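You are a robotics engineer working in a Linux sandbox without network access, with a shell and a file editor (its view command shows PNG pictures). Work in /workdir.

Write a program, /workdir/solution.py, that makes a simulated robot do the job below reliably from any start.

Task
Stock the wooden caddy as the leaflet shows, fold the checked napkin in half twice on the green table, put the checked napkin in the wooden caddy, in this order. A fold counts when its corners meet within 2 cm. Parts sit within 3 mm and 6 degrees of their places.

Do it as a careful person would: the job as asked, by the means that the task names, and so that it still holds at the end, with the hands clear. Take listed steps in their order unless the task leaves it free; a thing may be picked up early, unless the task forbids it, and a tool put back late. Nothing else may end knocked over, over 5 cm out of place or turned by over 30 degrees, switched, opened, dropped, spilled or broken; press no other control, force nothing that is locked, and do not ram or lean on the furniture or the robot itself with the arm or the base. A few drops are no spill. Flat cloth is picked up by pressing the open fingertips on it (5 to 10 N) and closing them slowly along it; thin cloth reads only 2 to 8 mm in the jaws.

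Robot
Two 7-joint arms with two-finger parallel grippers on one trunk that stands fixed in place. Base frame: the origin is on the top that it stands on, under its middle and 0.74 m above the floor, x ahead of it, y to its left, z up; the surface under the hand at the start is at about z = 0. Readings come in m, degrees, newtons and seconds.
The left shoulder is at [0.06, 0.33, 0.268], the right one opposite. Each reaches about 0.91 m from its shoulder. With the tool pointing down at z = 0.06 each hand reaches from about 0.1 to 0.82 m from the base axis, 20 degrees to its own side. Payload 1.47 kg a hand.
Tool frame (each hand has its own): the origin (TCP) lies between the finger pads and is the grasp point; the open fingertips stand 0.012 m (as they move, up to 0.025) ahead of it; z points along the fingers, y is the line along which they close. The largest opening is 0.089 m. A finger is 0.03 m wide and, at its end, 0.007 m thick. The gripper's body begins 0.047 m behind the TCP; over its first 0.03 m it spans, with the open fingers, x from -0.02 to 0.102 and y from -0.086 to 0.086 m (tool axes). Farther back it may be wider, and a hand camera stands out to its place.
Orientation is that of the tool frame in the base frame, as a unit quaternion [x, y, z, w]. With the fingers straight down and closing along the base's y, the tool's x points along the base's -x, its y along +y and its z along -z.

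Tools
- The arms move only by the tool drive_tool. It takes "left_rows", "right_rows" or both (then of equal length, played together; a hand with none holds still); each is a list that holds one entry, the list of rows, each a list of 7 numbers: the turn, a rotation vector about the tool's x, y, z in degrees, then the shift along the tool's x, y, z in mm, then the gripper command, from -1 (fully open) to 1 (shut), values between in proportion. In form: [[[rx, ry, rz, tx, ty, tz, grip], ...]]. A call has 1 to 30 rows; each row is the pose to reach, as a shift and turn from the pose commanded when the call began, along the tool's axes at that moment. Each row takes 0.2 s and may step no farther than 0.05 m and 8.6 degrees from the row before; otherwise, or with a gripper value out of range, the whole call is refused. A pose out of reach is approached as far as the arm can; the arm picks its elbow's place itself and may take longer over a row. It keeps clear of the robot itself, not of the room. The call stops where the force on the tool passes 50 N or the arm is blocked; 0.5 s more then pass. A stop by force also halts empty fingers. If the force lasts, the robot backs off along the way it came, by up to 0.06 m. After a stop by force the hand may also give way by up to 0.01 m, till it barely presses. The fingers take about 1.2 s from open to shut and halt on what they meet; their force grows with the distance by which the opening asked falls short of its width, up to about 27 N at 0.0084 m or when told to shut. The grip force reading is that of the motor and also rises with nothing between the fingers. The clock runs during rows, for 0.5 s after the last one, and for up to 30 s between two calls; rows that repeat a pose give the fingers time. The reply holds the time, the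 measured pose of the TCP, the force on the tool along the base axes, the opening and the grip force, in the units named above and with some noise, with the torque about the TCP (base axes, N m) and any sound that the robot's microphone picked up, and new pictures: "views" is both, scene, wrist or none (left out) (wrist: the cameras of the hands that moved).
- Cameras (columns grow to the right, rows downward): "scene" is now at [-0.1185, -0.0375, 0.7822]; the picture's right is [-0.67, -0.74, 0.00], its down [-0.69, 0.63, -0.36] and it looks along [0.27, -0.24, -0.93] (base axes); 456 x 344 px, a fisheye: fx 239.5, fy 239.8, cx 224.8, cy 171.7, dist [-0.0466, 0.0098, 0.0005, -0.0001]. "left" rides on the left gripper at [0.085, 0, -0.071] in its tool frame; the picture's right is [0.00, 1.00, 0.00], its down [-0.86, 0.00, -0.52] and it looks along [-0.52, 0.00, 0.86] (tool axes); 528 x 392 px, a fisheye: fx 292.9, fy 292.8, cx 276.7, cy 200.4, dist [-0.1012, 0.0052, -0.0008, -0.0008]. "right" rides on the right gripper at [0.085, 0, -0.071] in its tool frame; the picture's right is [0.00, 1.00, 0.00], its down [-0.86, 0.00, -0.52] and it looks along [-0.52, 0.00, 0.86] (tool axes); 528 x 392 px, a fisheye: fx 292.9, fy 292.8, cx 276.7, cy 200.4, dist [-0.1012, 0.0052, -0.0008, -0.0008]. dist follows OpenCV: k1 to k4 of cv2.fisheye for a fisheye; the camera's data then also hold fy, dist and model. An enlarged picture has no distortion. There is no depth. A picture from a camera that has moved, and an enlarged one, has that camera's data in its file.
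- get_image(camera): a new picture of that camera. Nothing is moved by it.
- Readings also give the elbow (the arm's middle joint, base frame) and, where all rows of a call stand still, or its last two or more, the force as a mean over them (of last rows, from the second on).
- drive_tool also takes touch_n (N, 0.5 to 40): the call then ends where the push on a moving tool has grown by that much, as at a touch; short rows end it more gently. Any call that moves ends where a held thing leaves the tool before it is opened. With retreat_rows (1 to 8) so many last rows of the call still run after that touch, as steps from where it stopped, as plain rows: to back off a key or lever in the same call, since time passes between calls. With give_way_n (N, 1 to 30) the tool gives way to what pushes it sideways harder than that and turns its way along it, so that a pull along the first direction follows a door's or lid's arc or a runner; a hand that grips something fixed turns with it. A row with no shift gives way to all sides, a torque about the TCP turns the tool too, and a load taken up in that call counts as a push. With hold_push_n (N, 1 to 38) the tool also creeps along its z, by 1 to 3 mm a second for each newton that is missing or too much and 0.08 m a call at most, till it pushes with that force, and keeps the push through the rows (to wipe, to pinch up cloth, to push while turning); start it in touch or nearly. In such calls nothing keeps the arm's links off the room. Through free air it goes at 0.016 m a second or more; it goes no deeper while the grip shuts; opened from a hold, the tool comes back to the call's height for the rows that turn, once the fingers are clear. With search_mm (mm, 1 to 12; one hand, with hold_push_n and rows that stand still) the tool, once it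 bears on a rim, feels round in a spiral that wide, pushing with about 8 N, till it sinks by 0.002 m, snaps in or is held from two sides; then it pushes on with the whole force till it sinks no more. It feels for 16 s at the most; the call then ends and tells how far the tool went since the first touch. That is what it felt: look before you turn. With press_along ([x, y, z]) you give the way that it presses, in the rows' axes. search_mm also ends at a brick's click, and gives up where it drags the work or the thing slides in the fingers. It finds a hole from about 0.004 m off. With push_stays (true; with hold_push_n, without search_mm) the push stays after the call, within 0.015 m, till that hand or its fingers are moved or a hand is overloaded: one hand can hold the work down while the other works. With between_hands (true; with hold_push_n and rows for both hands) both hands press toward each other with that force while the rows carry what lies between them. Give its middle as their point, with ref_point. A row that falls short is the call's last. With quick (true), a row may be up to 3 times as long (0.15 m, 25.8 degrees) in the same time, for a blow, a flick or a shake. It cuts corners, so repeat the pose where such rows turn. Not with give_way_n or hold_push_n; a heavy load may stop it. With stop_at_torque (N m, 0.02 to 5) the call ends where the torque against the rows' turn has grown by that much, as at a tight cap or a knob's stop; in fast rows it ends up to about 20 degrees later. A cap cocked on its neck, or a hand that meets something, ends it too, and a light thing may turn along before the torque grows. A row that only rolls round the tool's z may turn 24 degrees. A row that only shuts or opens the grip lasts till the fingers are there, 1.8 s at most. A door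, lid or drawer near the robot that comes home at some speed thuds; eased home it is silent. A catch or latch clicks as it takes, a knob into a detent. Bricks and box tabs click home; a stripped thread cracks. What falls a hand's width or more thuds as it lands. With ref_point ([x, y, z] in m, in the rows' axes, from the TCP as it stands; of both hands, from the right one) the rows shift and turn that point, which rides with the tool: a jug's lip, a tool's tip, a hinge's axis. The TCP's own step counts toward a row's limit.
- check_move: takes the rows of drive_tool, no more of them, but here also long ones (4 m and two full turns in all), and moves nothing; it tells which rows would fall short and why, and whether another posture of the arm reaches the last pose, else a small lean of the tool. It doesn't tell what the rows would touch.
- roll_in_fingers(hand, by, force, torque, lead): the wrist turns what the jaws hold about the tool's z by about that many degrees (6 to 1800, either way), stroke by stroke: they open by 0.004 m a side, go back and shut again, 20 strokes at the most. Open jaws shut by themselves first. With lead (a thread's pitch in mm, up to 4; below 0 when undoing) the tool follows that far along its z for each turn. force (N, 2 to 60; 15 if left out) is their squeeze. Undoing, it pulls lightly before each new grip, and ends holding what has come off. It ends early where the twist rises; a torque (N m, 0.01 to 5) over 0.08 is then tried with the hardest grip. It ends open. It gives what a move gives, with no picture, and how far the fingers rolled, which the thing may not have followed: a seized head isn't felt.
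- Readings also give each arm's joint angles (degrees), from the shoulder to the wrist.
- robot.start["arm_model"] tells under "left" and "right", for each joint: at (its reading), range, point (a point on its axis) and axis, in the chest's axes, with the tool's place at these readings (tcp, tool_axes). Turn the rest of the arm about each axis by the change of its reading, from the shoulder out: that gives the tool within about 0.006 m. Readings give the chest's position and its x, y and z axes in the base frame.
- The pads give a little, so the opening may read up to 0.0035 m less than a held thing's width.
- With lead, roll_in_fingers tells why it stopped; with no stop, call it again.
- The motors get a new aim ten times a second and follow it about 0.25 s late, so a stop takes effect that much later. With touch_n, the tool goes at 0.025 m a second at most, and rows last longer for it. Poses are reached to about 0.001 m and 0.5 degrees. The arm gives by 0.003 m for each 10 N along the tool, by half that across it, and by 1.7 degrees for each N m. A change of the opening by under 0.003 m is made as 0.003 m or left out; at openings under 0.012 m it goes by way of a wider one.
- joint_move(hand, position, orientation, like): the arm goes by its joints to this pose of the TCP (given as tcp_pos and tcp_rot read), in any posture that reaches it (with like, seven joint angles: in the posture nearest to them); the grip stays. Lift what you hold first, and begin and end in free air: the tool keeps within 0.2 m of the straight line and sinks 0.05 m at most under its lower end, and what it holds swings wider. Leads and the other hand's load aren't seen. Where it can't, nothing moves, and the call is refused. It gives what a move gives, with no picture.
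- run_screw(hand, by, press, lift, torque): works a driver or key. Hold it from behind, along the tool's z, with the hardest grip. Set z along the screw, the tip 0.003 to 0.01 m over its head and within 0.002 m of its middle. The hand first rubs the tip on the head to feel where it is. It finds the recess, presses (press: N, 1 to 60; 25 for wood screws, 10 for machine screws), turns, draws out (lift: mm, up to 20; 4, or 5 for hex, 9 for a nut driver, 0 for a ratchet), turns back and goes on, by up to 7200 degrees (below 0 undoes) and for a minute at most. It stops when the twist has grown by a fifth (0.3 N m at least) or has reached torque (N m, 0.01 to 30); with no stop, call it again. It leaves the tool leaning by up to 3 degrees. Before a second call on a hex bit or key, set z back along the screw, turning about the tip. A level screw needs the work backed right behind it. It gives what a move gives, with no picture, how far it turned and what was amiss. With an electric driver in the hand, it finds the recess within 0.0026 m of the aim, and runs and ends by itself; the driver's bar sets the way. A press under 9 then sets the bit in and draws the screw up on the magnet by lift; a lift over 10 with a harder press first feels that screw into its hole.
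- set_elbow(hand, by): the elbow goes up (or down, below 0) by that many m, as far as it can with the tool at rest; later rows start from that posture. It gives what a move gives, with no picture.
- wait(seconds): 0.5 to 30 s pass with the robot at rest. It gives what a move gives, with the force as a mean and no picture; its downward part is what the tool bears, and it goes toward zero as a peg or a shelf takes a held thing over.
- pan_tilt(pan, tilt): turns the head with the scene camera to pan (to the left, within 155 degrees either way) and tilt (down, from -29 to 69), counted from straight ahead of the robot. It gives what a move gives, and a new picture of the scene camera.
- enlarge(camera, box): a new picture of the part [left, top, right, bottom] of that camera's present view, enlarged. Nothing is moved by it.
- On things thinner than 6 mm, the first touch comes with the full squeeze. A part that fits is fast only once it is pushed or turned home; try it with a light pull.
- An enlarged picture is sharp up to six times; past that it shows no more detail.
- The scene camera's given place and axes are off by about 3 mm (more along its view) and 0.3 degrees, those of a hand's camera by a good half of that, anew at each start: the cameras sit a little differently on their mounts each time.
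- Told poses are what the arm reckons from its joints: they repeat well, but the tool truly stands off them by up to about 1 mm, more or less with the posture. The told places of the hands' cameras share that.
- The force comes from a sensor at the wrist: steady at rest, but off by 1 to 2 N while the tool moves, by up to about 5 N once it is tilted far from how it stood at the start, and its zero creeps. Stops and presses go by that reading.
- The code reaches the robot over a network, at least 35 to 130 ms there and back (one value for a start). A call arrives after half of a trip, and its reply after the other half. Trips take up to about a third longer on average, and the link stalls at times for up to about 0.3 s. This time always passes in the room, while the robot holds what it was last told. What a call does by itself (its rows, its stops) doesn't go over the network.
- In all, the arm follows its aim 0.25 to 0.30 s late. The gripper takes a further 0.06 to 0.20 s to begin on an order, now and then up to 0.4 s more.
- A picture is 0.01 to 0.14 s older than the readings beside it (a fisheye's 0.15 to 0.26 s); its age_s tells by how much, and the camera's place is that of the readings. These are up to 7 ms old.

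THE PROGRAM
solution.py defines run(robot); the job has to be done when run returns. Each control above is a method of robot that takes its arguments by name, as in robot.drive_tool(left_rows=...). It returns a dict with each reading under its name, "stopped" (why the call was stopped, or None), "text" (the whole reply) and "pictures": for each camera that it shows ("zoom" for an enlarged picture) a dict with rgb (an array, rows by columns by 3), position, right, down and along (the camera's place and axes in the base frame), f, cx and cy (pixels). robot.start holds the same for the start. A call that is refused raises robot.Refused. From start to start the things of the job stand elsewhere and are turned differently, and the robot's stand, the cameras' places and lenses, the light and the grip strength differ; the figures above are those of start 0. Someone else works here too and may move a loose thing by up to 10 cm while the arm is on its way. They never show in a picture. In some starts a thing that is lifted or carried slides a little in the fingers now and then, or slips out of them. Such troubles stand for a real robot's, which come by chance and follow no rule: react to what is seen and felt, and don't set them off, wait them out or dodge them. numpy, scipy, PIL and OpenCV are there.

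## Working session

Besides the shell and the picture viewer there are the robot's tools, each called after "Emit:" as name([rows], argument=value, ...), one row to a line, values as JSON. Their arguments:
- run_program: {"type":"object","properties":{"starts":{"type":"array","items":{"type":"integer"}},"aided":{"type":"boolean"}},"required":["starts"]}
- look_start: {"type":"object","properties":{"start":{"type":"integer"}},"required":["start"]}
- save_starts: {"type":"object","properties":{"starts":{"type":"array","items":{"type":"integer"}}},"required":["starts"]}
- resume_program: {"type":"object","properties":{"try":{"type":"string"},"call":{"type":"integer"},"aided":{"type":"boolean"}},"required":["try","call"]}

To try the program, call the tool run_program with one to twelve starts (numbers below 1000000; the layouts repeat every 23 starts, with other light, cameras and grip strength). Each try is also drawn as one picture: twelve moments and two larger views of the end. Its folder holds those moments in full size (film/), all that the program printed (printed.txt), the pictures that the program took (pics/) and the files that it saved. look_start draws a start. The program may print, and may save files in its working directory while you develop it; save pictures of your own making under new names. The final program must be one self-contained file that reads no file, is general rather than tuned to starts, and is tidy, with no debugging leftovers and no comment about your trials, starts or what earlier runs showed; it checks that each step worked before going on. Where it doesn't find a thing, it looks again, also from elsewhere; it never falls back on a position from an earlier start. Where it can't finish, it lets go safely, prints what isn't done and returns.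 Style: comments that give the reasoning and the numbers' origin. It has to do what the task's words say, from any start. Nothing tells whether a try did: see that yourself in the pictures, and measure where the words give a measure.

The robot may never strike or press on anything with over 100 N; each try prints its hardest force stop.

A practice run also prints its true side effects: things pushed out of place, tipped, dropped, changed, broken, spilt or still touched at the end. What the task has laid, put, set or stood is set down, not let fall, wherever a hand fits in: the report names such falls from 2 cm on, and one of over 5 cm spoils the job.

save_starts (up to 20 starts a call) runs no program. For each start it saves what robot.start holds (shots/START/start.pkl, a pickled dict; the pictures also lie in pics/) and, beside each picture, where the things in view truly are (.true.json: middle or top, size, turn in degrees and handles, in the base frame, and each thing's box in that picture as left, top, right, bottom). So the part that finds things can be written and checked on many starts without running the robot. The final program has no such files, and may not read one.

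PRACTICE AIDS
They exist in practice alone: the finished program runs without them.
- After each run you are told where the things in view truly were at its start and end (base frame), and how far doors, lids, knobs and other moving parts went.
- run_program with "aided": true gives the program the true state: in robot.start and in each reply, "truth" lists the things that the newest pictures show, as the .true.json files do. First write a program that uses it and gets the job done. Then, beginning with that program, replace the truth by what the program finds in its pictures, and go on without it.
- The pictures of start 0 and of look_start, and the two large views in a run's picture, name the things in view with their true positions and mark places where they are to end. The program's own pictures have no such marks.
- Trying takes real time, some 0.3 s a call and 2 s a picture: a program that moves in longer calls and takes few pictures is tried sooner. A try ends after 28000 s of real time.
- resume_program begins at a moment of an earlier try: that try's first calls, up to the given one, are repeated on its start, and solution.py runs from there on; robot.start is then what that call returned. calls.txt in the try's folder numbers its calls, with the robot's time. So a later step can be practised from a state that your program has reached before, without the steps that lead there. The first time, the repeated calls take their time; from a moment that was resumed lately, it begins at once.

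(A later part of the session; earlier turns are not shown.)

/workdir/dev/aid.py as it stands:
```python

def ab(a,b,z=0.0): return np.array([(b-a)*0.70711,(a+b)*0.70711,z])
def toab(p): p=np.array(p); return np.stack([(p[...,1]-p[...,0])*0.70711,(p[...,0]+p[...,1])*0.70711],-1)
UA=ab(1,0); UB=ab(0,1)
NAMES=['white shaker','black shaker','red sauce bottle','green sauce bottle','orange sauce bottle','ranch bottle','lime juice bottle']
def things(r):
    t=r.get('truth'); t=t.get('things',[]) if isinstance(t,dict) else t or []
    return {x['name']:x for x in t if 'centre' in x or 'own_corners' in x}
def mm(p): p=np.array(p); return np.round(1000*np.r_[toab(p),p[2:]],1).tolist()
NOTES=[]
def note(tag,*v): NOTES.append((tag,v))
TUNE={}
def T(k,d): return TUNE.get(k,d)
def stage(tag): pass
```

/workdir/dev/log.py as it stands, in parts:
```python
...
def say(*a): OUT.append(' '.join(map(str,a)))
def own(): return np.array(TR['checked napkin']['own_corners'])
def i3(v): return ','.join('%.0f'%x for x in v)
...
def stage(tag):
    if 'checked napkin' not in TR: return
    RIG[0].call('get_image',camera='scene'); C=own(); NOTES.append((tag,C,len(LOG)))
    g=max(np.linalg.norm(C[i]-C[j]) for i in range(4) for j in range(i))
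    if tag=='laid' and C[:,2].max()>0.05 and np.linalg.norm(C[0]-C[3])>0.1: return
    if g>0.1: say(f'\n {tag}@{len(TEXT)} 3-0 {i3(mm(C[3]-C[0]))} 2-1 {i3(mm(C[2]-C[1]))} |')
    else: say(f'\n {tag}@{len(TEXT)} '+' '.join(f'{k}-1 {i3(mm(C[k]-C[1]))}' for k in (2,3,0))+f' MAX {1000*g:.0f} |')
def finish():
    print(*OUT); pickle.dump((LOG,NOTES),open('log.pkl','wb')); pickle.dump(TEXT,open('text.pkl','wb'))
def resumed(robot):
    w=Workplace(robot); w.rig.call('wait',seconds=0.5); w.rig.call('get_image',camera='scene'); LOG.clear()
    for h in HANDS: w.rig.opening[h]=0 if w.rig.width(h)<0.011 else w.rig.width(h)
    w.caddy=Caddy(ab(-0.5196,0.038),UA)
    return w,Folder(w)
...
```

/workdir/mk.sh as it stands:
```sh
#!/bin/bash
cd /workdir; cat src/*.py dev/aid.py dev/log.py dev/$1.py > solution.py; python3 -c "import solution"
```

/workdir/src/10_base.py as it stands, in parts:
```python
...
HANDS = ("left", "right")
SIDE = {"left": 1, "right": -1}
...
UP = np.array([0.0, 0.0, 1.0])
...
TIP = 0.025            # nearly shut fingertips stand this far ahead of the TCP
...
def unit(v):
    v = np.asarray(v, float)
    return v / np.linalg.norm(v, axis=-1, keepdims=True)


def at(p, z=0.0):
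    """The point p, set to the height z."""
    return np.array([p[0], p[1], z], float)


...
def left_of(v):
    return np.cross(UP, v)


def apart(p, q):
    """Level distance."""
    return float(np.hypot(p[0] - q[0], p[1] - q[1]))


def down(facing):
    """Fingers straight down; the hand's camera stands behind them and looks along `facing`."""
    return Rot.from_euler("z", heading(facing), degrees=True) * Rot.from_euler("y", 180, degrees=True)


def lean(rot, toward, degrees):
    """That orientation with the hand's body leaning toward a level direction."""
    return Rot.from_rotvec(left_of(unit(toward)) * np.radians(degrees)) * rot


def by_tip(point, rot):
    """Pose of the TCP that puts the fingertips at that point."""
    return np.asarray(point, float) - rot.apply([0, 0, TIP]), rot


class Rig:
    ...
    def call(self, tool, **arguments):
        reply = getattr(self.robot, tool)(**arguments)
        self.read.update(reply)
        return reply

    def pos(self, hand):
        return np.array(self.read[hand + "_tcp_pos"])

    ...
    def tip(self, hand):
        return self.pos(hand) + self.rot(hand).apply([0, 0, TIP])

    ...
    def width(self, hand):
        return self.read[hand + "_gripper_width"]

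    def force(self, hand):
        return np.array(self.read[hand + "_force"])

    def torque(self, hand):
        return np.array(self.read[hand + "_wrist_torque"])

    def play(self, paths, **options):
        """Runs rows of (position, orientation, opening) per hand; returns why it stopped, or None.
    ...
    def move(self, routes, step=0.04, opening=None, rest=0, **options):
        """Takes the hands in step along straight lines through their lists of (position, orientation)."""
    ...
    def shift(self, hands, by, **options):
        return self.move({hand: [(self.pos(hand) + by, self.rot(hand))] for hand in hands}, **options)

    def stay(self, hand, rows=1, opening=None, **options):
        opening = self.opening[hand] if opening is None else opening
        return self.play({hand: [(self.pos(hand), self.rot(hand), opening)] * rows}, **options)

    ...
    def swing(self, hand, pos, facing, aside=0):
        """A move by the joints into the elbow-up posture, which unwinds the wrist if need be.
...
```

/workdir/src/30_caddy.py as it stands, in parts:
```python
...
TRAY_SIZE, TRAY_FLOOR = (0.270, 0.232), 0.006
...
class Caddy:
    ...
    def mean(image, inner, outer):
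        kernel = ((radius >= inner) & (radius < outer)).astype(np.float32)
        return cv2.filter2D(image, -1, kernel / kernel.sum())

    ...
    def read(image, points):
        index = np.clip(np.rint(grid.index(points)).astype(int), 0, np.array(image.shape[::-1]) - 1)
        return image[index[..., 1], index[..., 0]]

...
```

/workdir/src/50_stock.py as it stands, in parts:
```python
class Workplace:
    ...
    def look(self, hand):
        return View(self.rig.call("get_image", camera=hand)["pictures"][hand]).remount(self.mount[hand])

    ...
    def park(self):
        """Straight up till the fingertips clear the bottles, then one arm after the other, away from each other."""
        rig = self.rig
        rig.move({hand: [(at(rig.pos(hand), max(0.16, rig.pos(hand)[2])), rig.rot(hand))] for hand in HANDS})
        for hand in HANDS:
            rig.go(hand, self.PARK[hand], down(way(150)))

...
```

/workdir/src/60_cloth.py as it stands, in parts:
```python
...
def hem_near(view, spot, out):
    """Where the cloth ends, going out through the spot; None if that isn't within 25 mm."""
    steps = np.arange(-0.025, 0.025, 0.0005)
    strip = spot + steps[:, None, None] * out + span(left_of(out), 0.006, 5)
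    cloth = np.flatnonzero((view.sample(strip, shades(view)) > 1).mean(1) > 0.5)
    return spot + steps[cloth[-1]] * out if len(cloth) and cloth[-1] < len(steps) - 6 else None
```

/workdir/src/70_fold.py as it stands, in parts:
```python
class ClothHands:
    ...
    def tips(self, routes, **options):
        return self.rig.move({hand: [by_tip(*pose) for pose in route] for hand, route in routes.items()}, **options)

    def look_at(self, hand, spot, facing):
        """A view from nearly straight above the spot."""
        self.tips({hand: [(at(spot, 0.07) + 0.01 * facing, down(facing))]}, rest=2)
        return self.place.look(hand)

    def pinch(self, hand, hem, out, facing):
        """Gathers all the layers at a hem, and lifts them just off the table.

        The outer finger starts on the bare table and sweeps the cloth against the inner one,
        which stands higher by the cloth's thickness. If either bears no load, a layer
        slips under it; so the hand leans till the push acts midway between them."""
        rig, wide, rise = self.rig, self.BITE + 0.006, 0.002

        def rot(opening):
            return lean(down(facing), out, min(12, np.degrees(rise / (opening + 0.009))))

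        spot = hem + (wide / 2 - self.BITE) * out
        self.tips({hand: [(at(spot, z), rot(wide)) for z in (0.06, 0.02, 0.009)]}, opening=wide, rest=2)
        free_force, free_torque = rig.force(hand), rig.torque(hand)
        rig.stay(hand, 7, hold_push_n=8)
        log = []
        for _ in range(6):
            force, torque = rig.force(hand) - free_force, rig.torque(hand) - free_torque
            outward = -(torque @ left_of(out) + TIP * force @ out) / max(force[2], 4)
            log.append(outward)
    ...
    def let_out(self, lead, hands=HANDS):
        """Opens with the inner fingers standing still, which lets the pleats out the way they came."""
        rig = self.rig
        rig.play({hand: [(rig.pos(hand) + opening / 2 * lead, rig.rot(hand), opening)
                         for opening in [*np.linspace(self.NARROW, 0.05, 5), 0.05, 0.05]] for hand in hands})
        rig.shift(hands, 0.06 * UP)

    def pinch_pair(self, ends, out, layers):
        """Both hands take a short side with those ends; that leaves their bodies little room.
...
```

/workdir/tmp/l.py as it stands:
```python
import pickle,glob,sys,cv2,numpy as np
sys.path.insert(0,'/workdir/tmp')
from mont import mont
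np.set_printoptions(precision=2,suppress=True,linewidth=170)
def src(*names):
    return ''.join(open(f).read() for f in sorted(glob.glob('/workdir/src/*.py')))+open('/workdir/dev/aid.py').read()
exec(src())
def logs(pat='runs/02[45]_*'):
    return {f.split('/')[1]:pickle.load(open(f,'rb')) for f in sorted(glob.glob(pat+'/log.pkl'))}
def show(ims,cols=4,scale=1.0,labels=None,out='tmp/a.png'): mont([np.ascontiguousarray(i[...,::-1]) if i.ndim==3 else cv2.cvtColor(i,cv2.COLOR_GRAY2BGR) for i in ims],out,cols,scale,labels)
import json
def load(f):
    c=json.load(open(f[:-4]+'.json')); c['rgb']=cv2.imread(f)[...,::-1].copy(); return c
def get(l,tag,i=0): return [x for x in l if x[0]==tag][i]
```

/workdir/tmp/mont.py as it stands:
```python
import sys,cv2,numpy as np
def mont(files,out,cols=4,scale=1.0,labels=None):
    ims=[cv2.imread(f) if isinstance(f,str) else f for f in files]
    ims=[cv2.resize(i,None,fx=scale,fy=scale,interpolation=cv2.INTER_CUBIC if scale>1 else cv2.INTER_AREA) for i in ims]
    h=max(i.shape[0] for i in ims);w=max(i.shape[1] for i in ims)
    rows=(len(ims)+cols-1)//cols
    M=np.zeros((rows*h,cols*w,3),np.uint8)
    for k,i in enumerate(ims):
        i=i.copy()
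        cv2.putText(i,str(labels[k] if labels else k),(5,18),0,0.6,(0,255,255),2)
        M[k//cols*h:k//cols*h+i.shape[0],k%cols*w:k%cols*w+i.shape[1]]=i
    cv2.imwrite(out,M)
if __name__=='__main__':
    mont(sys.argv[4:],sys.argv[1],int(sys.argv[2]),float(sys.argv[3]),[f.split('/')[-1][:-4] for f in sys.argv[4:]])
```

```bash
cd /workdir; cat > dev/e10.py <<'E'
def gather(f,hand,spot,facing,wide=0.07,push=10,n=14):
    rig=f.rig; out=left_of(facing); rise=0
    def rot(o): return lean(down(facing),out,np.degrees(rise/(wide+0.009)))
    f.tips({hand:[(at(spot,z),rot(wide)) for z in (0.07,0.03,0.008)]},opening=wide,rest=2)
    F0,T0=rig.force(hand),rig.torque(hand); rig.stay(hand,8,hold_push_n=push); log=[]
    for _ in range(4):
        F,Q=rig.force(hand)-F0,rig.torque(hand)-T0; c=-(Q@left_of(out)+TIP*F@out)/max(F[2],4); log.append(c*1000)
        if abs(c)<0.012: break
        rise-=0.03*c; rig.play({hand:[(*by_tip(rig.tip(hand),rot(wide)),wide)]*4},hold_push_n=push)
    rows=[(rig.pos(hand),rig.rot(hand),o) for o in np.linspace(wide,0.013,n)[1:]]
    rig.play({hand:rows+[(*rows[-1][:2],0)]*2},hold_push_n=push); w0=rig.width(hand)
    f.tips({hand:[(at(rig.tip(hand),0.01),down(facing))]})
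    say(f'{hand[0]}[{i3(log)}] W{w0*1000:.1f}>{rig.width(hand)*1000:.1f}')
def state(rig,tag):
    rig.call('get_image',camera='scene'); C=own(); t=rig.tip('right'); say(f'\n {tag}',*[f'{k}:'+i3(mm(C[k]-t)) for k in (3,0,2,1)])
def fold2(w,f,insets=(0.016,0.016),wide=0.07,tilt=25):
    rig=w.rig; C=own()*[1,1,0]; mid=C.mean(0); lead=unit(C[1]+C[2]-C[0]-C[3]); side=left_of(lead)
    rig.move({h:[(at(rig.pos(h),0.17),rig.rot(h))] for h in HANDS},opening=wide)
    spots={'right':mid+insets[1]*side,'left':mid+(0.158-insets[0])*side}
    rig.swing('left',at(spots['left']+0.06*side,0.2),-side); rig.swing('right',at(spots['right']-0.06*side,0.2),-side)
    gather(f,'left',spots['left'],-side,wide); w.look('left'); f.tips({'left':[(rig.tip('left')+0.006*UP,lean(down(-side),side,22))]}); state(rig,'L')
    f.look_at('right',spots['right'],-side)
    gather(f,'right',spots['right'],-side,wide); state(rig,'R'); w.look('right')
    f.width=apart(rig.tip('left'),rig.tip('right')); m=at(rig.tip('left')+rig.tip('right'))/2; say('D%.0f'%(1000*f.width))
    def carry(pts,**o):
        f.tips({h:[(at(m+far*lead+SIDE[h]*f.width/2*side,z+0.006*(h=='left')),lean(lean(down(-side),side,f.AWAY[h]),lead,t)) for far,z,t in pts] for h in HANDS},**{'step':0.02,**o})
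    carry([(0,0.05,0)],rest=2); state(rig,'50'); w.look('right')
    carry([(0,0.17,0),(-0.14,0.17,0)],rest=4); state(rig,'hang'); say('W',i3([1e4*rig.width(h) for h in HANDS])); w.look('right')
    carry([(-0.13,0.135,0),(-0.06,0.11,0),(0.02,0.05,tilt/2),(0.06,0.012,tilt)],rest=2); stage('laid2'); w.look('right')
    f.let_out(lead); stage('fold2')
    f.tips({"left": [(at(rig.tip("left") + 0.12 * side, 0.15), down(-side))]})
    f.look_at('right',own().mean(0)+0.07*lead+0.04*side,-side)
def run(robot):
    w,f=resumed(robot)
    try: fold2(w,f)
    except Exception: say(traceback.format_exc()[-300:])
    finish()
E
./mk.sh e10
```

```text
(no output)
```

Emit:
resume_program(try="runs/036_start44", call=76, aided=true)

```text
start 44: the program ran to its end; ended at 182 s after 38 calls; force stops 0; side effects: none; picture: runs/048_start44/film.png
truly, at the start (base frame, m): white shaker middle [0.717, -0.297, 0.048], turned 135.0 degrees; black shaker middle [0.674, -0.419, 0.048], turned 135.0 degrees; red sauce bottle middle [0.552, -0.462, 0.055], turned 135.0 degrees; green sauce bottle middle [0.729, -0.364, 0.055], turned 135.0 degrees; orange sauce bottle middle [0.607, -0.407, 0.055], turned 135.0 degrees; ranch bottle middle [0.662, -0.352, 0.055], turned 135.0 degrees; lime juice bottle middle [0.619, -0.474, 0.055], turned 135.0 degrees; checked napkin middle [0.194, 0.027, 0.014], its own corners [[0.247, 0.031, 0.001], [0.231, -0.056, 0.004], [0.12, -0.092, 0.001], [0.168, 0.155, 0.001]], 35% lying open; green table top [0.214, -0.26, 0.0], turned 135.0 degrees; wooden caddy top [0.508, -0.227, 0.006], turned 135.0 degrees; table caddy leaflet middle [0.334, -0.637, 0.133], turned 153.0 degrees; wooden caddy middle [0.486, -0.249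, 0.015], turned 135.0 degrees; bottle board middle [0.654, -0.4, 0.004], turned 135.0 degrees
truly, at the end (base frame, m): white shaker middle [0.717, -0.297, 0.048], turned 135.0 degrees; red sauce bottle middle [0.552, -0.462, 0.055], turned 135.0 degrees; green sauce bottle middle [0.729, -0.364, 0.055], turned 135.0 degrees; checked napkin middle [0.321, 0.049, 0.004], its own corners [[0.206, 0.033, 0.001], [0.21, 0.056, 0.001], [0.218, 0.041, 0.001], [0.21, 0.035, 0.004]], 26% lying open; green table top [0.214, -0.26, 0.0], turned 135.0 degrees; wooden caddy top [0.508, -0.227, 0.006], turned 135.0 degrees; wooden caddy middle [0.486, -0.249, 0.015], turned 135.0 degrees
l[-24,-24,-12,-7] W3.5>3.5 
 L 3:150,67,-172 0:149,61,-174 2:-138,73,-171 1:-141,66,-174 r[5] W13.3>13.3 
 R 3:117,-14,-1 0:118,-19,-3 2:-114,-9,-1 1:-121,-11,-3 D125 
 50 3:90,-19,-48 0:92,-23,-50 2:-96,-14,-50 1:-106,-6,-50 
 hang 3:6,-3,-118 0:-4,-8,-120 2:-2,6,-124 1:3,7,-134 W 35,133 
 laid2@31 2-1 -16,-5,0 3-1 -16,-15,3 0-1 -14,-18,0 MAX 23 | 
 fold2@35 2-1 -16,-5,0 3-1 -15,-15,3 0-1 -13,-19,0 MAX 23 |
```

```bash
cd /workdir; cat > tmp/w.py <<'E'
# montage of the hand pictures of the newest (or given) run: w.py run cols scale [first last]
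exec(open('tmp/l.py').read())
import os
r=sys.argv[1] if sys.argv[1]!='-' else sorted(os.listdir('runs'))[-1]
LOG,N=pickle.load(open(f'runs/{r}/log.pkl','rb')); a,b=(int(sys.argv[4]),int(sys.argv[5])) if len(sys.argv)>4 else (0,999)
idx=[i for i in range(len(LOG)) if LOG[i][0]!='scene'][a:b]
show([np.clip(LOG[i][1]['rgb']*1.3,0,255).astype(np.uint8) for i in idx],int(sys.argv[2]),float(sys.argv[3]),[f'{i} {LOG[i][0]} '+' '.join(t for t,v,k in N if k==i+1) for i in idx])
E
python3 tmp/w.py - 4 0.8
```

```text
(no output)
```

View /workdir/tmp/a.png

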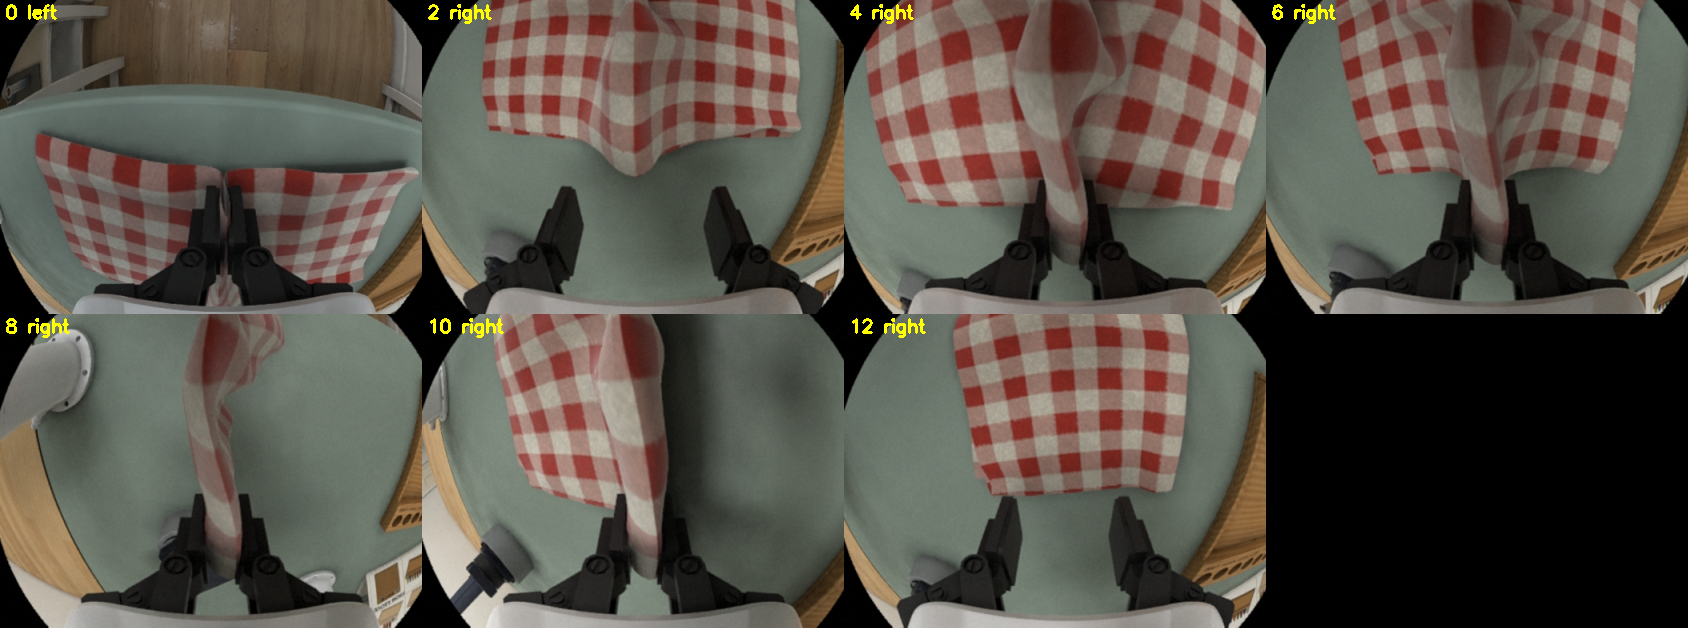

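```bash
cd /workdir; python3 - <<'E'
exec(open('tmp/l.py').read())
LOG,N=pickle.load(open('runs/048_start44/log.pkl','rb'))
ims=[np.clip(LOG[i][1]['rgb'][a:a+240,b:b+420]*1.5,0,255).astype(np.uint8) for i,a,b in ((2,0,60),(4,110,60))]
show(ims,2,2.2)
E
```

```text
(no output)
```

View /workdir/tmp/a.png

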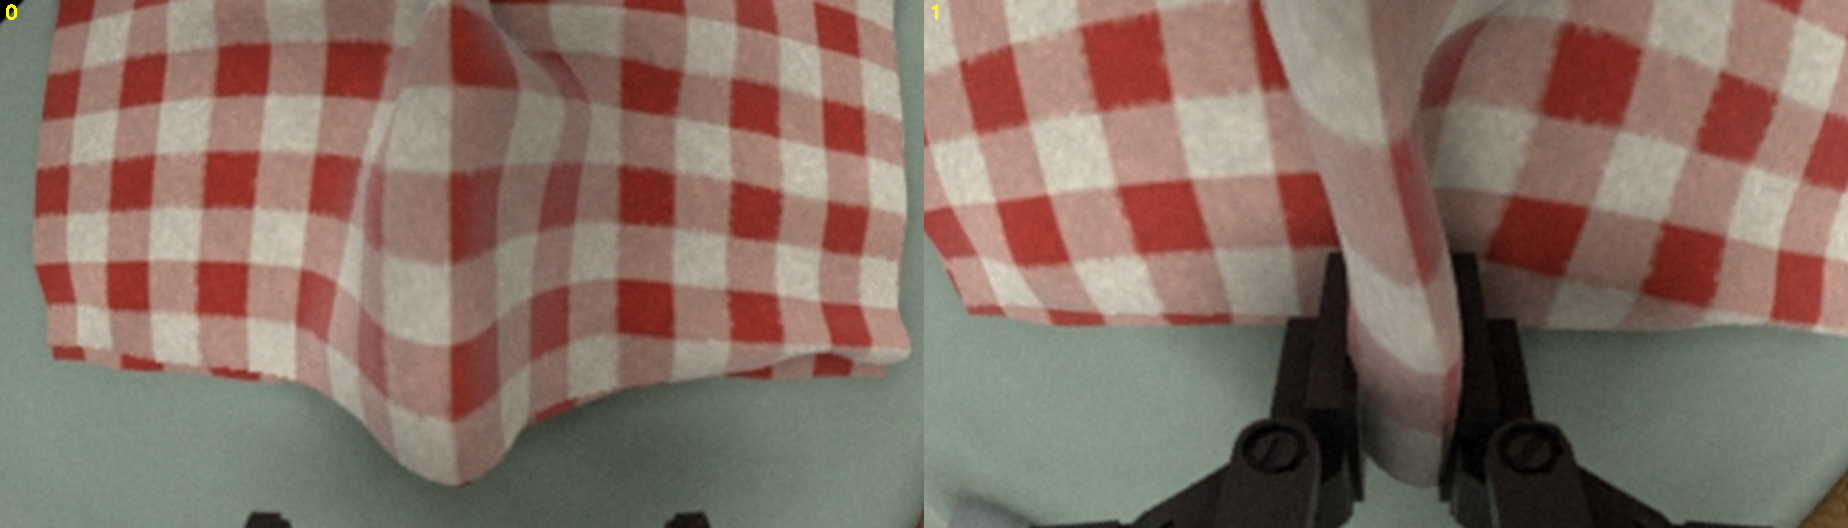

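```bash
cd /workdir; python3 - <<'E'
s=open('dev/e10.py').read()
s=s.replace("gather(f,'right',spots['right'],-side,wide); state","clasp(f,'right',spots['right'],-side); state")
s=s.replace("def state(",'''def clasp(f,hand,spot,facing,z=0.005):
    rig=f.rig; f.tips({hand:[(at(spot,zz),down(facing)) for zz in (0.06,z)]},opening=0.07)
    rig.play({hand:[(rig.pos(hand),rig.rot(hand),o) for o in (*np.linspace(0.07,0.013,7)[1:],0,0)]}); say(f'clasp W{rig.width(hand)*1000:.1f}')
def stow(w,f):
    rig=w.rig; caddy=w.caddy; C=own()*[1,1,0]; K=np.array(TR['checked napkin']['corners'])*[1,1,0]; lead=-UA; side=UB
    ends={h:K[np.argmax(K@(lead+SIDE[h]*side))] for h in HANDS}
    middle,side=f.pinch_pair(ends,lead,4); stage('pinched'); w.look('right')
    wall = at(caddy.tray) + TRAY_SIZE[0] / 2 * caddy.along + 0.015 * caddy.front; front=caddy.front
    def carry(pts,**o):
        f.tips({h:[(at(wall+far*lead+SIDE[h]*f.width/2*front,z+0.006*(h=='left')),lean(lean(down(-front),front,f.AWAY[h]),lead,t)) for far,z,t in pts] for h in HANDS},**{'step':0.02,**o})
    f.carry([(middle + 0.01 * lead, 0.05, side)]); carry([(-0.07,0.075,0)],rest=2); stage('raised'); w.look('right')
    carry([(0.02,0.075,0),(0.09,0.05,-5),(0.15,0.02,-8)],rest=2); stage('in')
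    f.let_out(lead); w.park(); f.look_at('right',caddy.tray+0.03*UA,-front); stage('tray')
def state(''')
s=s.replace("try: fold2(w,f)","try: fold2(w,f); stow(w,f)")
s=s.replace("w.look('left'); f.tips","f.tips").replace("state(rig,'50'); w.look('right')","state(rig,'50')")
open('dev/e10.py','w').write(s)
E
./mk.sh e10
```

```text
(no output)
```

Emit:
resume_program(try="runs/036_start44", call=76, aided=true)

```text
start 44: the program ran to its end; ended at 249 s after 67 calls; force stops 0; side effects: none; picture: runs/049_start44/film.png
truly, at the start (base frame, m): white shaker middle [0.717, -0.297, 0.048], turned 135.0 degrees; black shaker middle [0.674, -0.419, 0.048], turned 135.0 degrees; red sauce bottle middle [0.552, -0.462, 0.055], turned 135.0 degrees; green sauce bottle middle [0.729, -0.364, 0.055], turned 135.0 degrees; orange sauce bottle middle [0.607, -0.407, 0.055], turned 135.0 degrees; ranch bottle middle [0.662, -0.352, 0.055], turned 135.0 degrees; lime juice bottle middle [0.619, -0.474, 0.055], turned 135.0 degrees; checked napkin middle [0.194, 0.027, 0.014], its own corners [[0.247, 0.031, 0.001], [0.231, -0.056, 0.004], [0.12, -0.092, 0.001], [0.168, 0.155, 0.001]], 35% lying open; green table top [0.214, -0.26, 0.0], turned 135.0 degrees; wooden caddy top [0.508, -0.227, 0.006], turned 135.0 degrees; table caddy leaflet middle [0.334, -0.637, 0.133], turned 153.0 degrees; wooden caddy middle [0.486, -0.249, 0.015], turned 135.0 degrees; bottle board middle [0.654, -0.4, 0.004], turned 135.0 degrees
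truly, at the end (base frame, m): white shaker middle [0.717, -0.297, 0.048], turned 135.0 degrees; black shaker middle [0.674, -0.419, 0.048], turned 135.0 degrees; red sauce bottle middle [0.552, -0.462, 0.055], turned 135.0 degrees; green sauce bottle middle [0.729, -0.364, 0.055], turned 135.0 degrees; orange sauce bottle middle [0.607, -0.407, 0.055], turned 135.0 degrees; ranch bottle middle [0.662, -0.352, 0.055], turned 135.0 degrees; lime juice bottle middle [0.619, -0.474, 0.055], turned 135.0 degrees; checked napkin middle [0.491, -0.185, 0.01], its own corners [[0.377, -0.189, 0.009], [0.374, -0.192, 0.008], [0.375, -0.191, 0.007], [0.393, -0.2, 0.012]], 25% lying open; green table top [0.214, -0.26, 0.0], turned 135.0 degrees; wooden caddy top [0.508, -0.227, 0.006], turned 135.0 degrees; wooden caddy middle [0.486, -0.249, 0.015], turned 135.0 degrees; bottle board middle [0.654, -0.4, 0.004], turned 135.0 degrees; table caddy leaflet middle [0.334, -0.637, 0.133], turned 153.0 degrees
l[-19,-10] W3.5>3.5 
 L 3:150,66,-172 0:148,60,-174 2:-137,72,-173 1:-141,67,-174 clasp W3.5 
 R 3:111,-19,-2 0:115,-24,-4 2:-113,-11,-3 1:-114,-16,-4 D124 
 50 3:89,-19,-47 0:92,-24,-49 2:-93,-18,-49 1:-97,-13,-49 
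 hang 3:10,-3,-116 0:0,-8,-122 2:-4,-5,-118 1:-2,-10,-122 W 35,35 
 laid2@25 2-1 -10,-1,0 3-1 -6,-3,3 0-1 -1,-5,0 MAX 10 | 
 fold2@29 2-1 -10,-1,0 3-1 -4,-3,3 0-1 -1,-5,0 MAX 10 | el(0.19 -5,-4) lw3.2[-7,-12,2:2.7] er(0.26 6,5) rw11.9[-27,-5:3.1] D134 
 pinched@52 2-1 -11,-1,0 3-1 -11,9,5 0-1 1,1,0 MAX 15 | 
 raised@56 2-1 -10,-3,0 3-1 -16,6,3 0-1 1,3,0 MAX 18 | 
 in@59 2-1 1,1,-1 3-1 -19,8,4 0-1 1,4,1 MAX 22 | short@62 
 tray@67 2-1 0,1,-1 3-1 -19,8,4 0-1 0,4,1 MAX 21 |
```

```bash
cd /workdir; python3 tmp/w.py - 5 0.7
```

```text
(no output)
```

View /workdir/tmp/a.png

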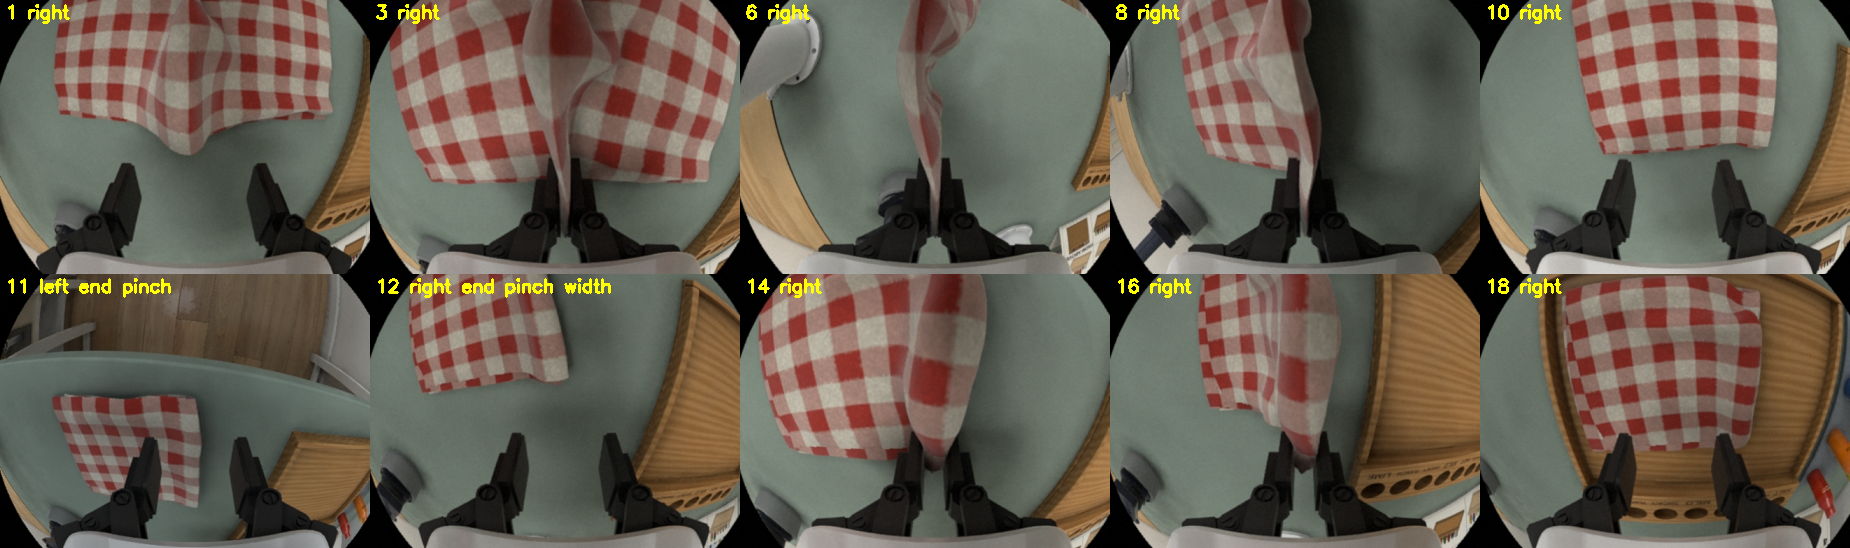

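```bash
cd /workdir; sed -n 103,108p runs/049_start44/calls.txt; python3 - <<'E'
s=open('src/70_fold.py').read()
s=s.replace('def pinch(self, hand, hem, out, facing):','def pinch(self, hand, hem, out, facing, bite=BITE):').replace('rig, wide, rise = self.rig, self.BITE + 0.006, 0.002','rig, wide, rise = self.rig, bite + 0.006, T("rise", 0.002)').replace('spot = hem + (wide / 2 - self.BITE) * out','spot = hem + (wide / 2 - bite) * out')
open('src/70_fold.py','w').write(s)
E
cat > dev/e11.py <<'E'
def gaps(rig,tag):
    rig.call('get_image',camera='scene'); C=own(); g=max(np.linalg.norm(C[i]-C[j]) for i in range(4) for j in range(i))
    say(tag,*[i3(mm(C[k]-C[1])[:2]) for k in (2,3,0)],f'M{1000*g:.0f} |')
def cycle(w,f,bite,across=0.075,high=None):
    rig=w.rig; h='right'; rig.call('get_image',camera='scene'); K=np.array(TR['checked napkin']['corners'])*[1,1,0]
    e={s:K[np.argmax(K@(-UA+s*UB))] for s in (-1,1)}; side=unit(e[1]-e[-1]); lead=-left_of(side); hem=e[-1]+across*side
    f.look_at(h,hem,-side); v=w.look(h); hem=hem_near(v,at(hem,0.008),lead)
    f.pinch(h,hem,lead,-side,bite); gaps(rig,'P'); t=at(rig.tip(h)); drop=0.165-bite
    def go(pts,base,**o): f.tips({h:[(at(base-far*UA,z),down(-UB)) for far,z in pts]},**{'step':0.02,**o})
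    go([(0,0.04),(0,drop+0.045)],t,rest=3); gaps(rig,'H'); w.look(h); home=ab(-0.19,0.26)
    go([(-0.13,drop+0.045),(-0.12,drop+0.005),(-0.07,drop-0.03),(-0.02,0.03),(0,0.014)],home,rest=2); gaps(rig,'L')
    rig.play({h:[(rig.pos(h)-o/2*UA,rig.rot(h),o) for o in [*np.linspace(0.013,bite+0.01,6),bite+0.01]]}); rig.shift([h],0.06*UP); gaps(rig,'R'); say('\n')
def run(robot):
    w,f=resumed(robot); rig=w.rig
    try:
        rig.move({h:[(at(rig.pos(h),0.2),rig.rot(h))] for h in HANDS}); rig.go('left',ab(0.1,0.5,0.3),down(-UB)); gaps(rig,'0'); say('\n')
        TUNE['rise']=0.004
        for v in VAR: cycle(w,f,*v)
        f.look_at('right',ab(-0.2,0.24),-UB)
    except Exception: say(traceback.format_exc()[-300:])
    finish()
VAR=[(0.06,),(0.06,),(0.075,),(0.045,)]
E
./mk.sh e11
```

```text
103 195.4 s drive_tool
104 196.4 s drive_tool
105 196.4 s get_image
106 198.0 s drive_tool
107 199.8 s drive_tool
108 199.9 s get_image
```

Emit:
resume_program(try="runs/049_start44", call=106, aided=true)

```text
start 44: the program ran to its end; ended at 313 s after 95 calls; force stops 0; side effects: none; picture: runs/050_start44/film.png
truly, at the start (base frame, m): white shaker middle [0.717, -0.297, 0.048], turned 135.0 degrees; black shaker middle [0.674, -0.419, 0.048], turned 135.0 degrees; red sauce bottle middle [0.552, -0.462, 0.055], turned 135.0 degrees; green sauce bottle middle [0.729, -0.364, 0.055], turned 135.0 degrees; orange sauce bottle middle [0.607, -0.407, 0.055], turned 135.0 degrees; ranch bottle middle [0.662, -0.352, 0.055], turned 135.0 degrees; lime juice bottle middle [0.619, -0.474, 0.055], turned 135.0 degrees; checked napkin middle [0.194, 0.027, 0.014], its own corners [[0.247, 0.031, 0.001], [0.231, -0.056, 0.004], [0.12, -0.092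, 0.001], [0.168, 0.155, 0.001]], 35% lying open; green table top [0.214, -0.26, 0.0], turned 135.0 degrees; wooden caddy top [0.508, -0.227, 0.006], turned 135.0 degrees; table caddy leaflet middle [0.334, -0.637, 0.133], turned 153.0 degrees; wooden caddy middle [0.486, -0.249, 0.015], turned 135.0 degrees; bottle board middle [0.654, -0.4, 0.004], turned 135.0 degrees
truly, at the end (base frame, m): red sauce bottle middle [0.552, -0.462, 0.055], turned 135.0 degrees; checked napkin middle [0.297, 0.072, 0.005], its own corners [[0.183, 0.076, 0.003], [0.179, 0.074, 0.001], [0.182, 0.071, 0.001], [0.22, 0.082, 0.003]], 24% lying open; green table top [0.214, -0.26, 0.0], turned 135.0 degrees; wooden caddy top [0.508, -0.227, 0.006], turned 135.0 degrees; soup bowl middle [0.368, 0.679, 0.194], turned -135.0 degrees; wooden caddy middle [0.486, -0.249, 0.015], turned 135.0 degrees
0 -10,-1 -4,-3 -1,-5 M10 | 
 rw5.9[22,26,10,-8,-6,-8:2.5] P -10,-1 -4,-2 -0,-4 M10 | H -13,11 11,5 1,1 M28 | L -1,3 -3,0 -4,-4 M7 | R -1,3 -3,0 -3,-3 M6 | 
 rw6.3[35,22,8,-7,-7,-7:2.2] P -2,2 -4,27 1,2 M27 | H -11,4 17,50 25,12 M56 | L -6,-1 -1,47 4,10 M49 | R -6,-1 -1,46 4,9 M48 | 
 rw12.3[29,20,8,5:1.7] P -6,-1 -3,45 4,9 M47 | H -6,12 8,40 7,3 M42 | L 4,1 -4,41 -2,4 M41 | R 4,1 -4,41 -2,4 M41 | 
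 rw7.3[29,25,11,-18,-12,-2:2.6] P 4,1 -18,36 -1,4 M41 | H -9,6 9,36 13,2 M48 | L -4,0 -23,37 -1,4 M43 | R -4,0 -23,35 -1,4 M42 |
```

```bash
cd /workdir; python3 - <<'E'
exec(open('tmp/l.py').read())
LOG,N=pickle.load(open('runs/050_start44/log.pkl','rb'))
idx=[i for i in range(len(LOG)) if LOG[i][0]!='scene']; idx=[idx[k] for k in (1,2,4,5,7,8,10,12)]
show([np.clip(LOG[i][1]['rgb']*1.3,0,255).astype(np.uint8) for i in idx],4,0.85,[str(i) for i in idx])
E
```

```text
(no output)
```

View /workdir/tmp/a.png

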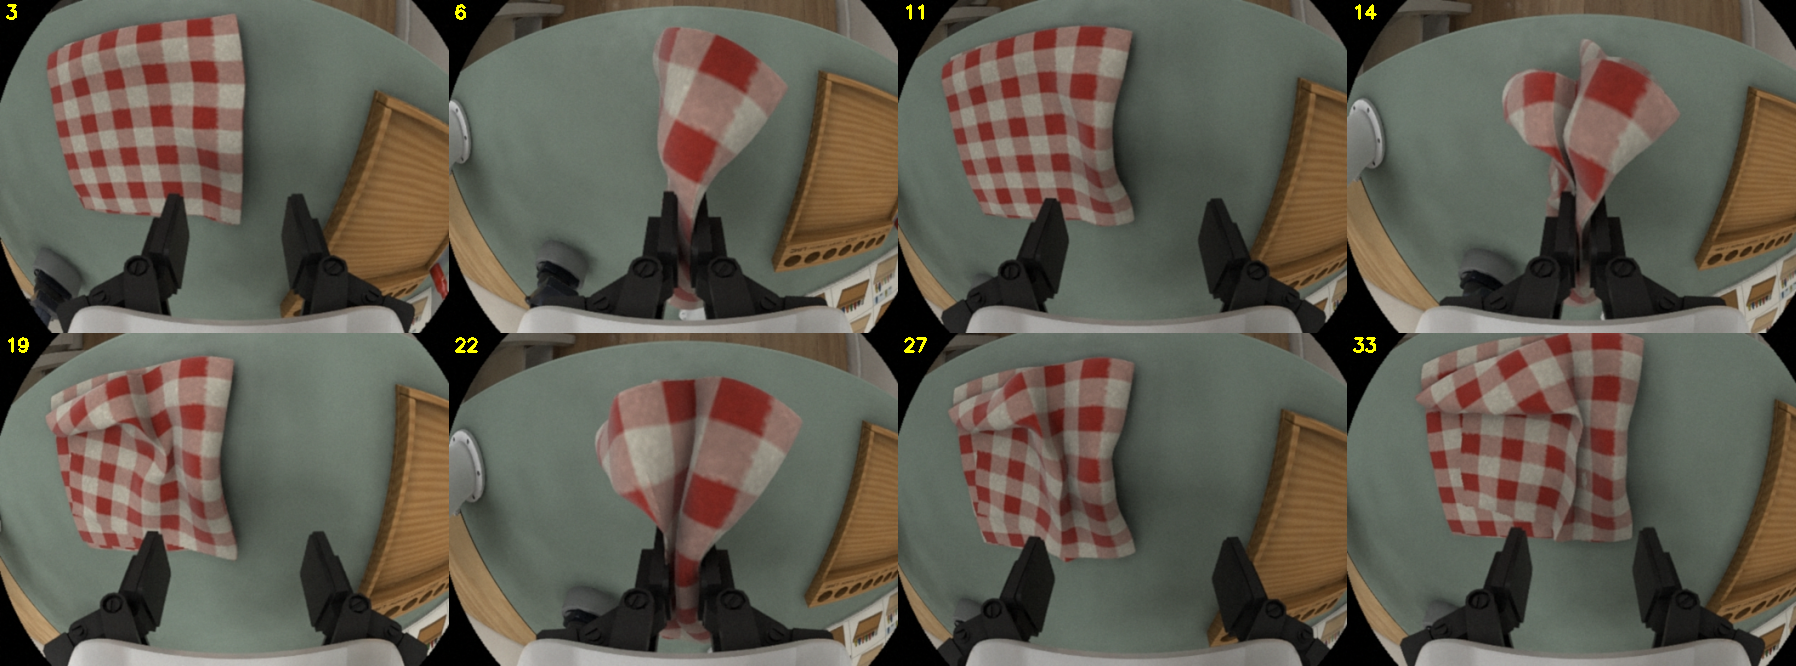

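```bash
cd /workdir; cat > dev/e11.py <<'E'
def gaps(rig,tag):
    rig.call('get_image',camera='scene'); C=own(); g=max(np.linalg.norm(C[i]-C[j]) for i in range(4) for j in range(i))
    say(tag,*[i3(mm(C[k]-C[1])[:2]) for k in (2,3,0)],f'M{1000*g:.0f} |')
def clasp(f,hand,spot,facing,z=0.005,wide=0.07,bias=0):
    rig=f.rig; f.tips({hand:[(at(spot,zz),down(facing)) for zz in (0.06,z)]},opening=wide)
    rig.play({hand:[(rig.pos(hand),rig.rot(hand),o) for o in (*np.linspace(wide,0.013,7)[1:],0,0)]}); say(f'clasp W{rig.width(hand)*1000:.1f}')
def cycle(w,f,bite,z=0.008):
    rig=w.rig; rig.call('get_image',camera='scene'); K=np.array(TR['checked napkin']['corners'])*[1,1,0]
    e={s:K[np.argmax(K@(-UA+s*UB))] for s in (-1,1)}; side=unit(e[1]-e[-1]); lead=-left_of(side)
    f.tips({h:[(at(e[SIDE[h]]+0.06*SIDE[h]*side,0.12),down(-side))] for h in HANDS},opening=0.07)
    f.pinch('left',e[1]-0.018*side,lead,-side,bite); t=at(rig.tip('left')); f.tips({'left':[(at(t,0.016),lean(down(-side),side,22))]}); gaps(rig,'P')
    spot=t+((e[-1]-t)@side+0.014)*side; f.look_at('right',spot,-side); clasp(f,'right',spot,-side,z); gaps(rig,'C'); w.look('right')
    f.width=apart(rig.tip('left'),rig.tip('right')); m=at(rig.tip('left')+rig.tip('right'))/2; drop=0.165-bite
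    def carry(pts,base,side=UB,**o):
        f.tips({h:[(at(base-far*UA+SIDE[h]*f.width/2*side,z+0.006*(h=='left')),lean(down(-side),side,f.AWAY[h])) for far,z in pts] for h in HANDS},**{'step':0.02,**o})
    carry([(0,0.04),(0,drop+0.045)],m,side,rest=3); gaps(rig,'H'); home=ab(-0.19,0.26)
    carry([(-0.13,drop+0.045),(-0.12,drop+0.005),(-0.07,drop-0.03),(-0.02,0.03),(0,0.012)],home,rest=2); gaps(rig,'L')
    rig.play({h:[(rig.pos(h)-o/2*UA,rig.rot(h),o) for o in [*np.linspace(0.013,bite+0.01,6),bite+0.01]] for h in HANDS}); rig.shift(HANDS,0.06*UP); gaps(rig,'R'); say('\n')
def run(robot):
    w,f=resumed(robot); rig=w.rig
    try:
        gaps(rig,'0'); say('\n')
        TUNE['rise']=0.0025
        for v in VAR: cycle(w,f,*v)
        w.look('right')
    except Exception: say(traceback.format_exc()[-300:])
    finish()
VAR=[(0.06,),(0.06,),(0.06,),(0.06,)]
E
./mk.sh e11
```

```text
(no output)
```

Emit:
resume_program(try="runs/049_start44", call=106, aided=true)

```text
start 44: the program ran to its end; ended at 333 s after 97 calls; force stops 8, the hardest at 61 N; side effects: none; picture: runs/051_start44/film.png
truly, at the start (base frame, m): white shaker middle [0.717, -0.297, 0.048], turned 135.0 degrees; black shaker middle [0.674, -0.419, 0.048], turned 135.0 degrees; red sauce bottle middle [0.552, -0.462, 0.055], turned 135.0 degrees; green sauce bottle middle [0.729, -0.364, 0.055], turned 135.0 degrees; orange sauce bottle middle [0.607, -0.407, 0.055], turned 135.0 degrees; ranch bottle middle [0.662, -0.352, 0.055], turned 135.0 degrees; lime juice bottle middle [0.619, -0.474, 0.055], turned 135.0 degrees; checked napkin middle [0.194, 0.027, 0.014], its own corners [[0.247, 0.031, 0.001], [0.231, -0.056, 0.004], [0.12, -0.092, 0.001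], [0.168, 0.155, 0.001]], 35% lying open; green table top [0.214, -0.26, 0.0], turned 135.0 degrees; wooden caddy top [0.508, -0.227, 0.006], turned 135.0 degrees; table caddy leaflet middle [0.334, -0.637, 0.133], turned 153.0 degrees; wooden caddy middle [0.486, -0.249, 0.015], turned 135.0 degrees; bottle board middle [0.654, -0.4, 0.004], turned 135.0 degrees
truly, at the end (base frame, m): black shaker middle [0.674, -0.419, 0.048], turned 135.0 degrees; red sauce bottle middle [0.552, -0.462, 0.055], turned 135.0 degrees; green sauce bottle middle [0.729, -0.364, 0.055], turned 135.0 degrees; orange sauce bottle middle [0.607, -0.407, 0.055], turned 135.0 degrees; ranch bottle middle [0.662, -0.352, 0.055], turned 135.0 degrees; lime juice bottle middle [0.619, -0.474, 0.055], turned 135.0 degrees; checked napkin middle [0.27, 0.085, 0.029], its own corners [[0.175, 0.127, 0.001], [0.251, 0.101, 0.001], [0.211, 0.078, 0.006], [0.214, 0.058, 0.023]], 15% lying open; green table top [0.214, -0.26, 0.0], turned 135.0 degrees; wooden caddy top [0.508, -0.227, 0.006], turned 135.0 degrees; wooden caddy middle [0.486, -0.249, 0.015], turned 135.0 degrees
0 -10,-1 -4,-3 -1,-5 M10 | 
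 lw4.6[-7,-1:2.8] P -10,-1 -4,-1 1,-4 M11 | clasp W0.0 C -11,-1 -3,0 0,-3 M11 | H -32,7 2,-9 3,-1 M46 | L -3,-23 25,-29 26,-26 M38 | R -1,-23 30,-30 30,-26 M42 | 
 short@28 short@29 short@30 short@31 lw12.3[-3:2.5] P 1,-26 29,-28 32,-26 M41 | TOUCH@34 STOP stopped in row 3 (right hand): the force on the tool passed its limit  clasp W0.0 C -1,-26 21,-32 30,-28 M41 | TOUCH@40 STOP stopped in row 4 (right hand): the force on the tool passed its limit  H -1,-28 23,-38 30,-33 M45 | TOUCH@42 L 19,-22 26,-40 55,-23 M60 | TOUCH@44 STOP stopped in row 2 (right hand): the force on the tool passed its limit  R 19,-22 28,-40 56,-23 M61 | 
 short@49 short@50 short@51 short@52 short@53 short@54 short@55 short@56 short@57 short@58 lw35.3[-10,-10,-13,-10,-12,-8:5.0] P 20,-19 8,-21 54,-18 M57 | TOUCH@61 STOP stopped in row 3 (right hand): the force on the tool passed its limit  clasp W0.0 C 20,-19 7,-20 54,-18 M57 | TOUCH@67 H -1,-32 -40,-54 47,-27 M105 | STOP stopped in row 5 (left hand): the force on the tool passed its limit a L -1,-33 -5,-54 47,-29 M79 | R 1,-33 4,-78 50,-30 M79 | 
 short@76 TOUCH@76 TOUCH@77 TOUCH@78 short@79 TOUCH@79 short@80 lw8.0[31,17,-2:0.6] P 3,-32 4,-66 51,-30 M70 | STOP stopped in row 3 (right hand): the force on the tool passed its limit  clasp W1.0 C 4,-33 6,-63 52,-30 M68 | STOP stopped in row 4 (right hand): the force on the tool passed its limit  H 1,-32 -6,-53 56,-26 M76 | STOP stopped in row 18 (left hand): the force on the tool passed its limit  L 15,-42 4,-50 71,-32 M85 | R 12,-44 -4,-57 72,-35 M82 |
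```

```bash
cd /workdir; python3 tmp/w.py - 5 0.7
```

```text
(no output)
```

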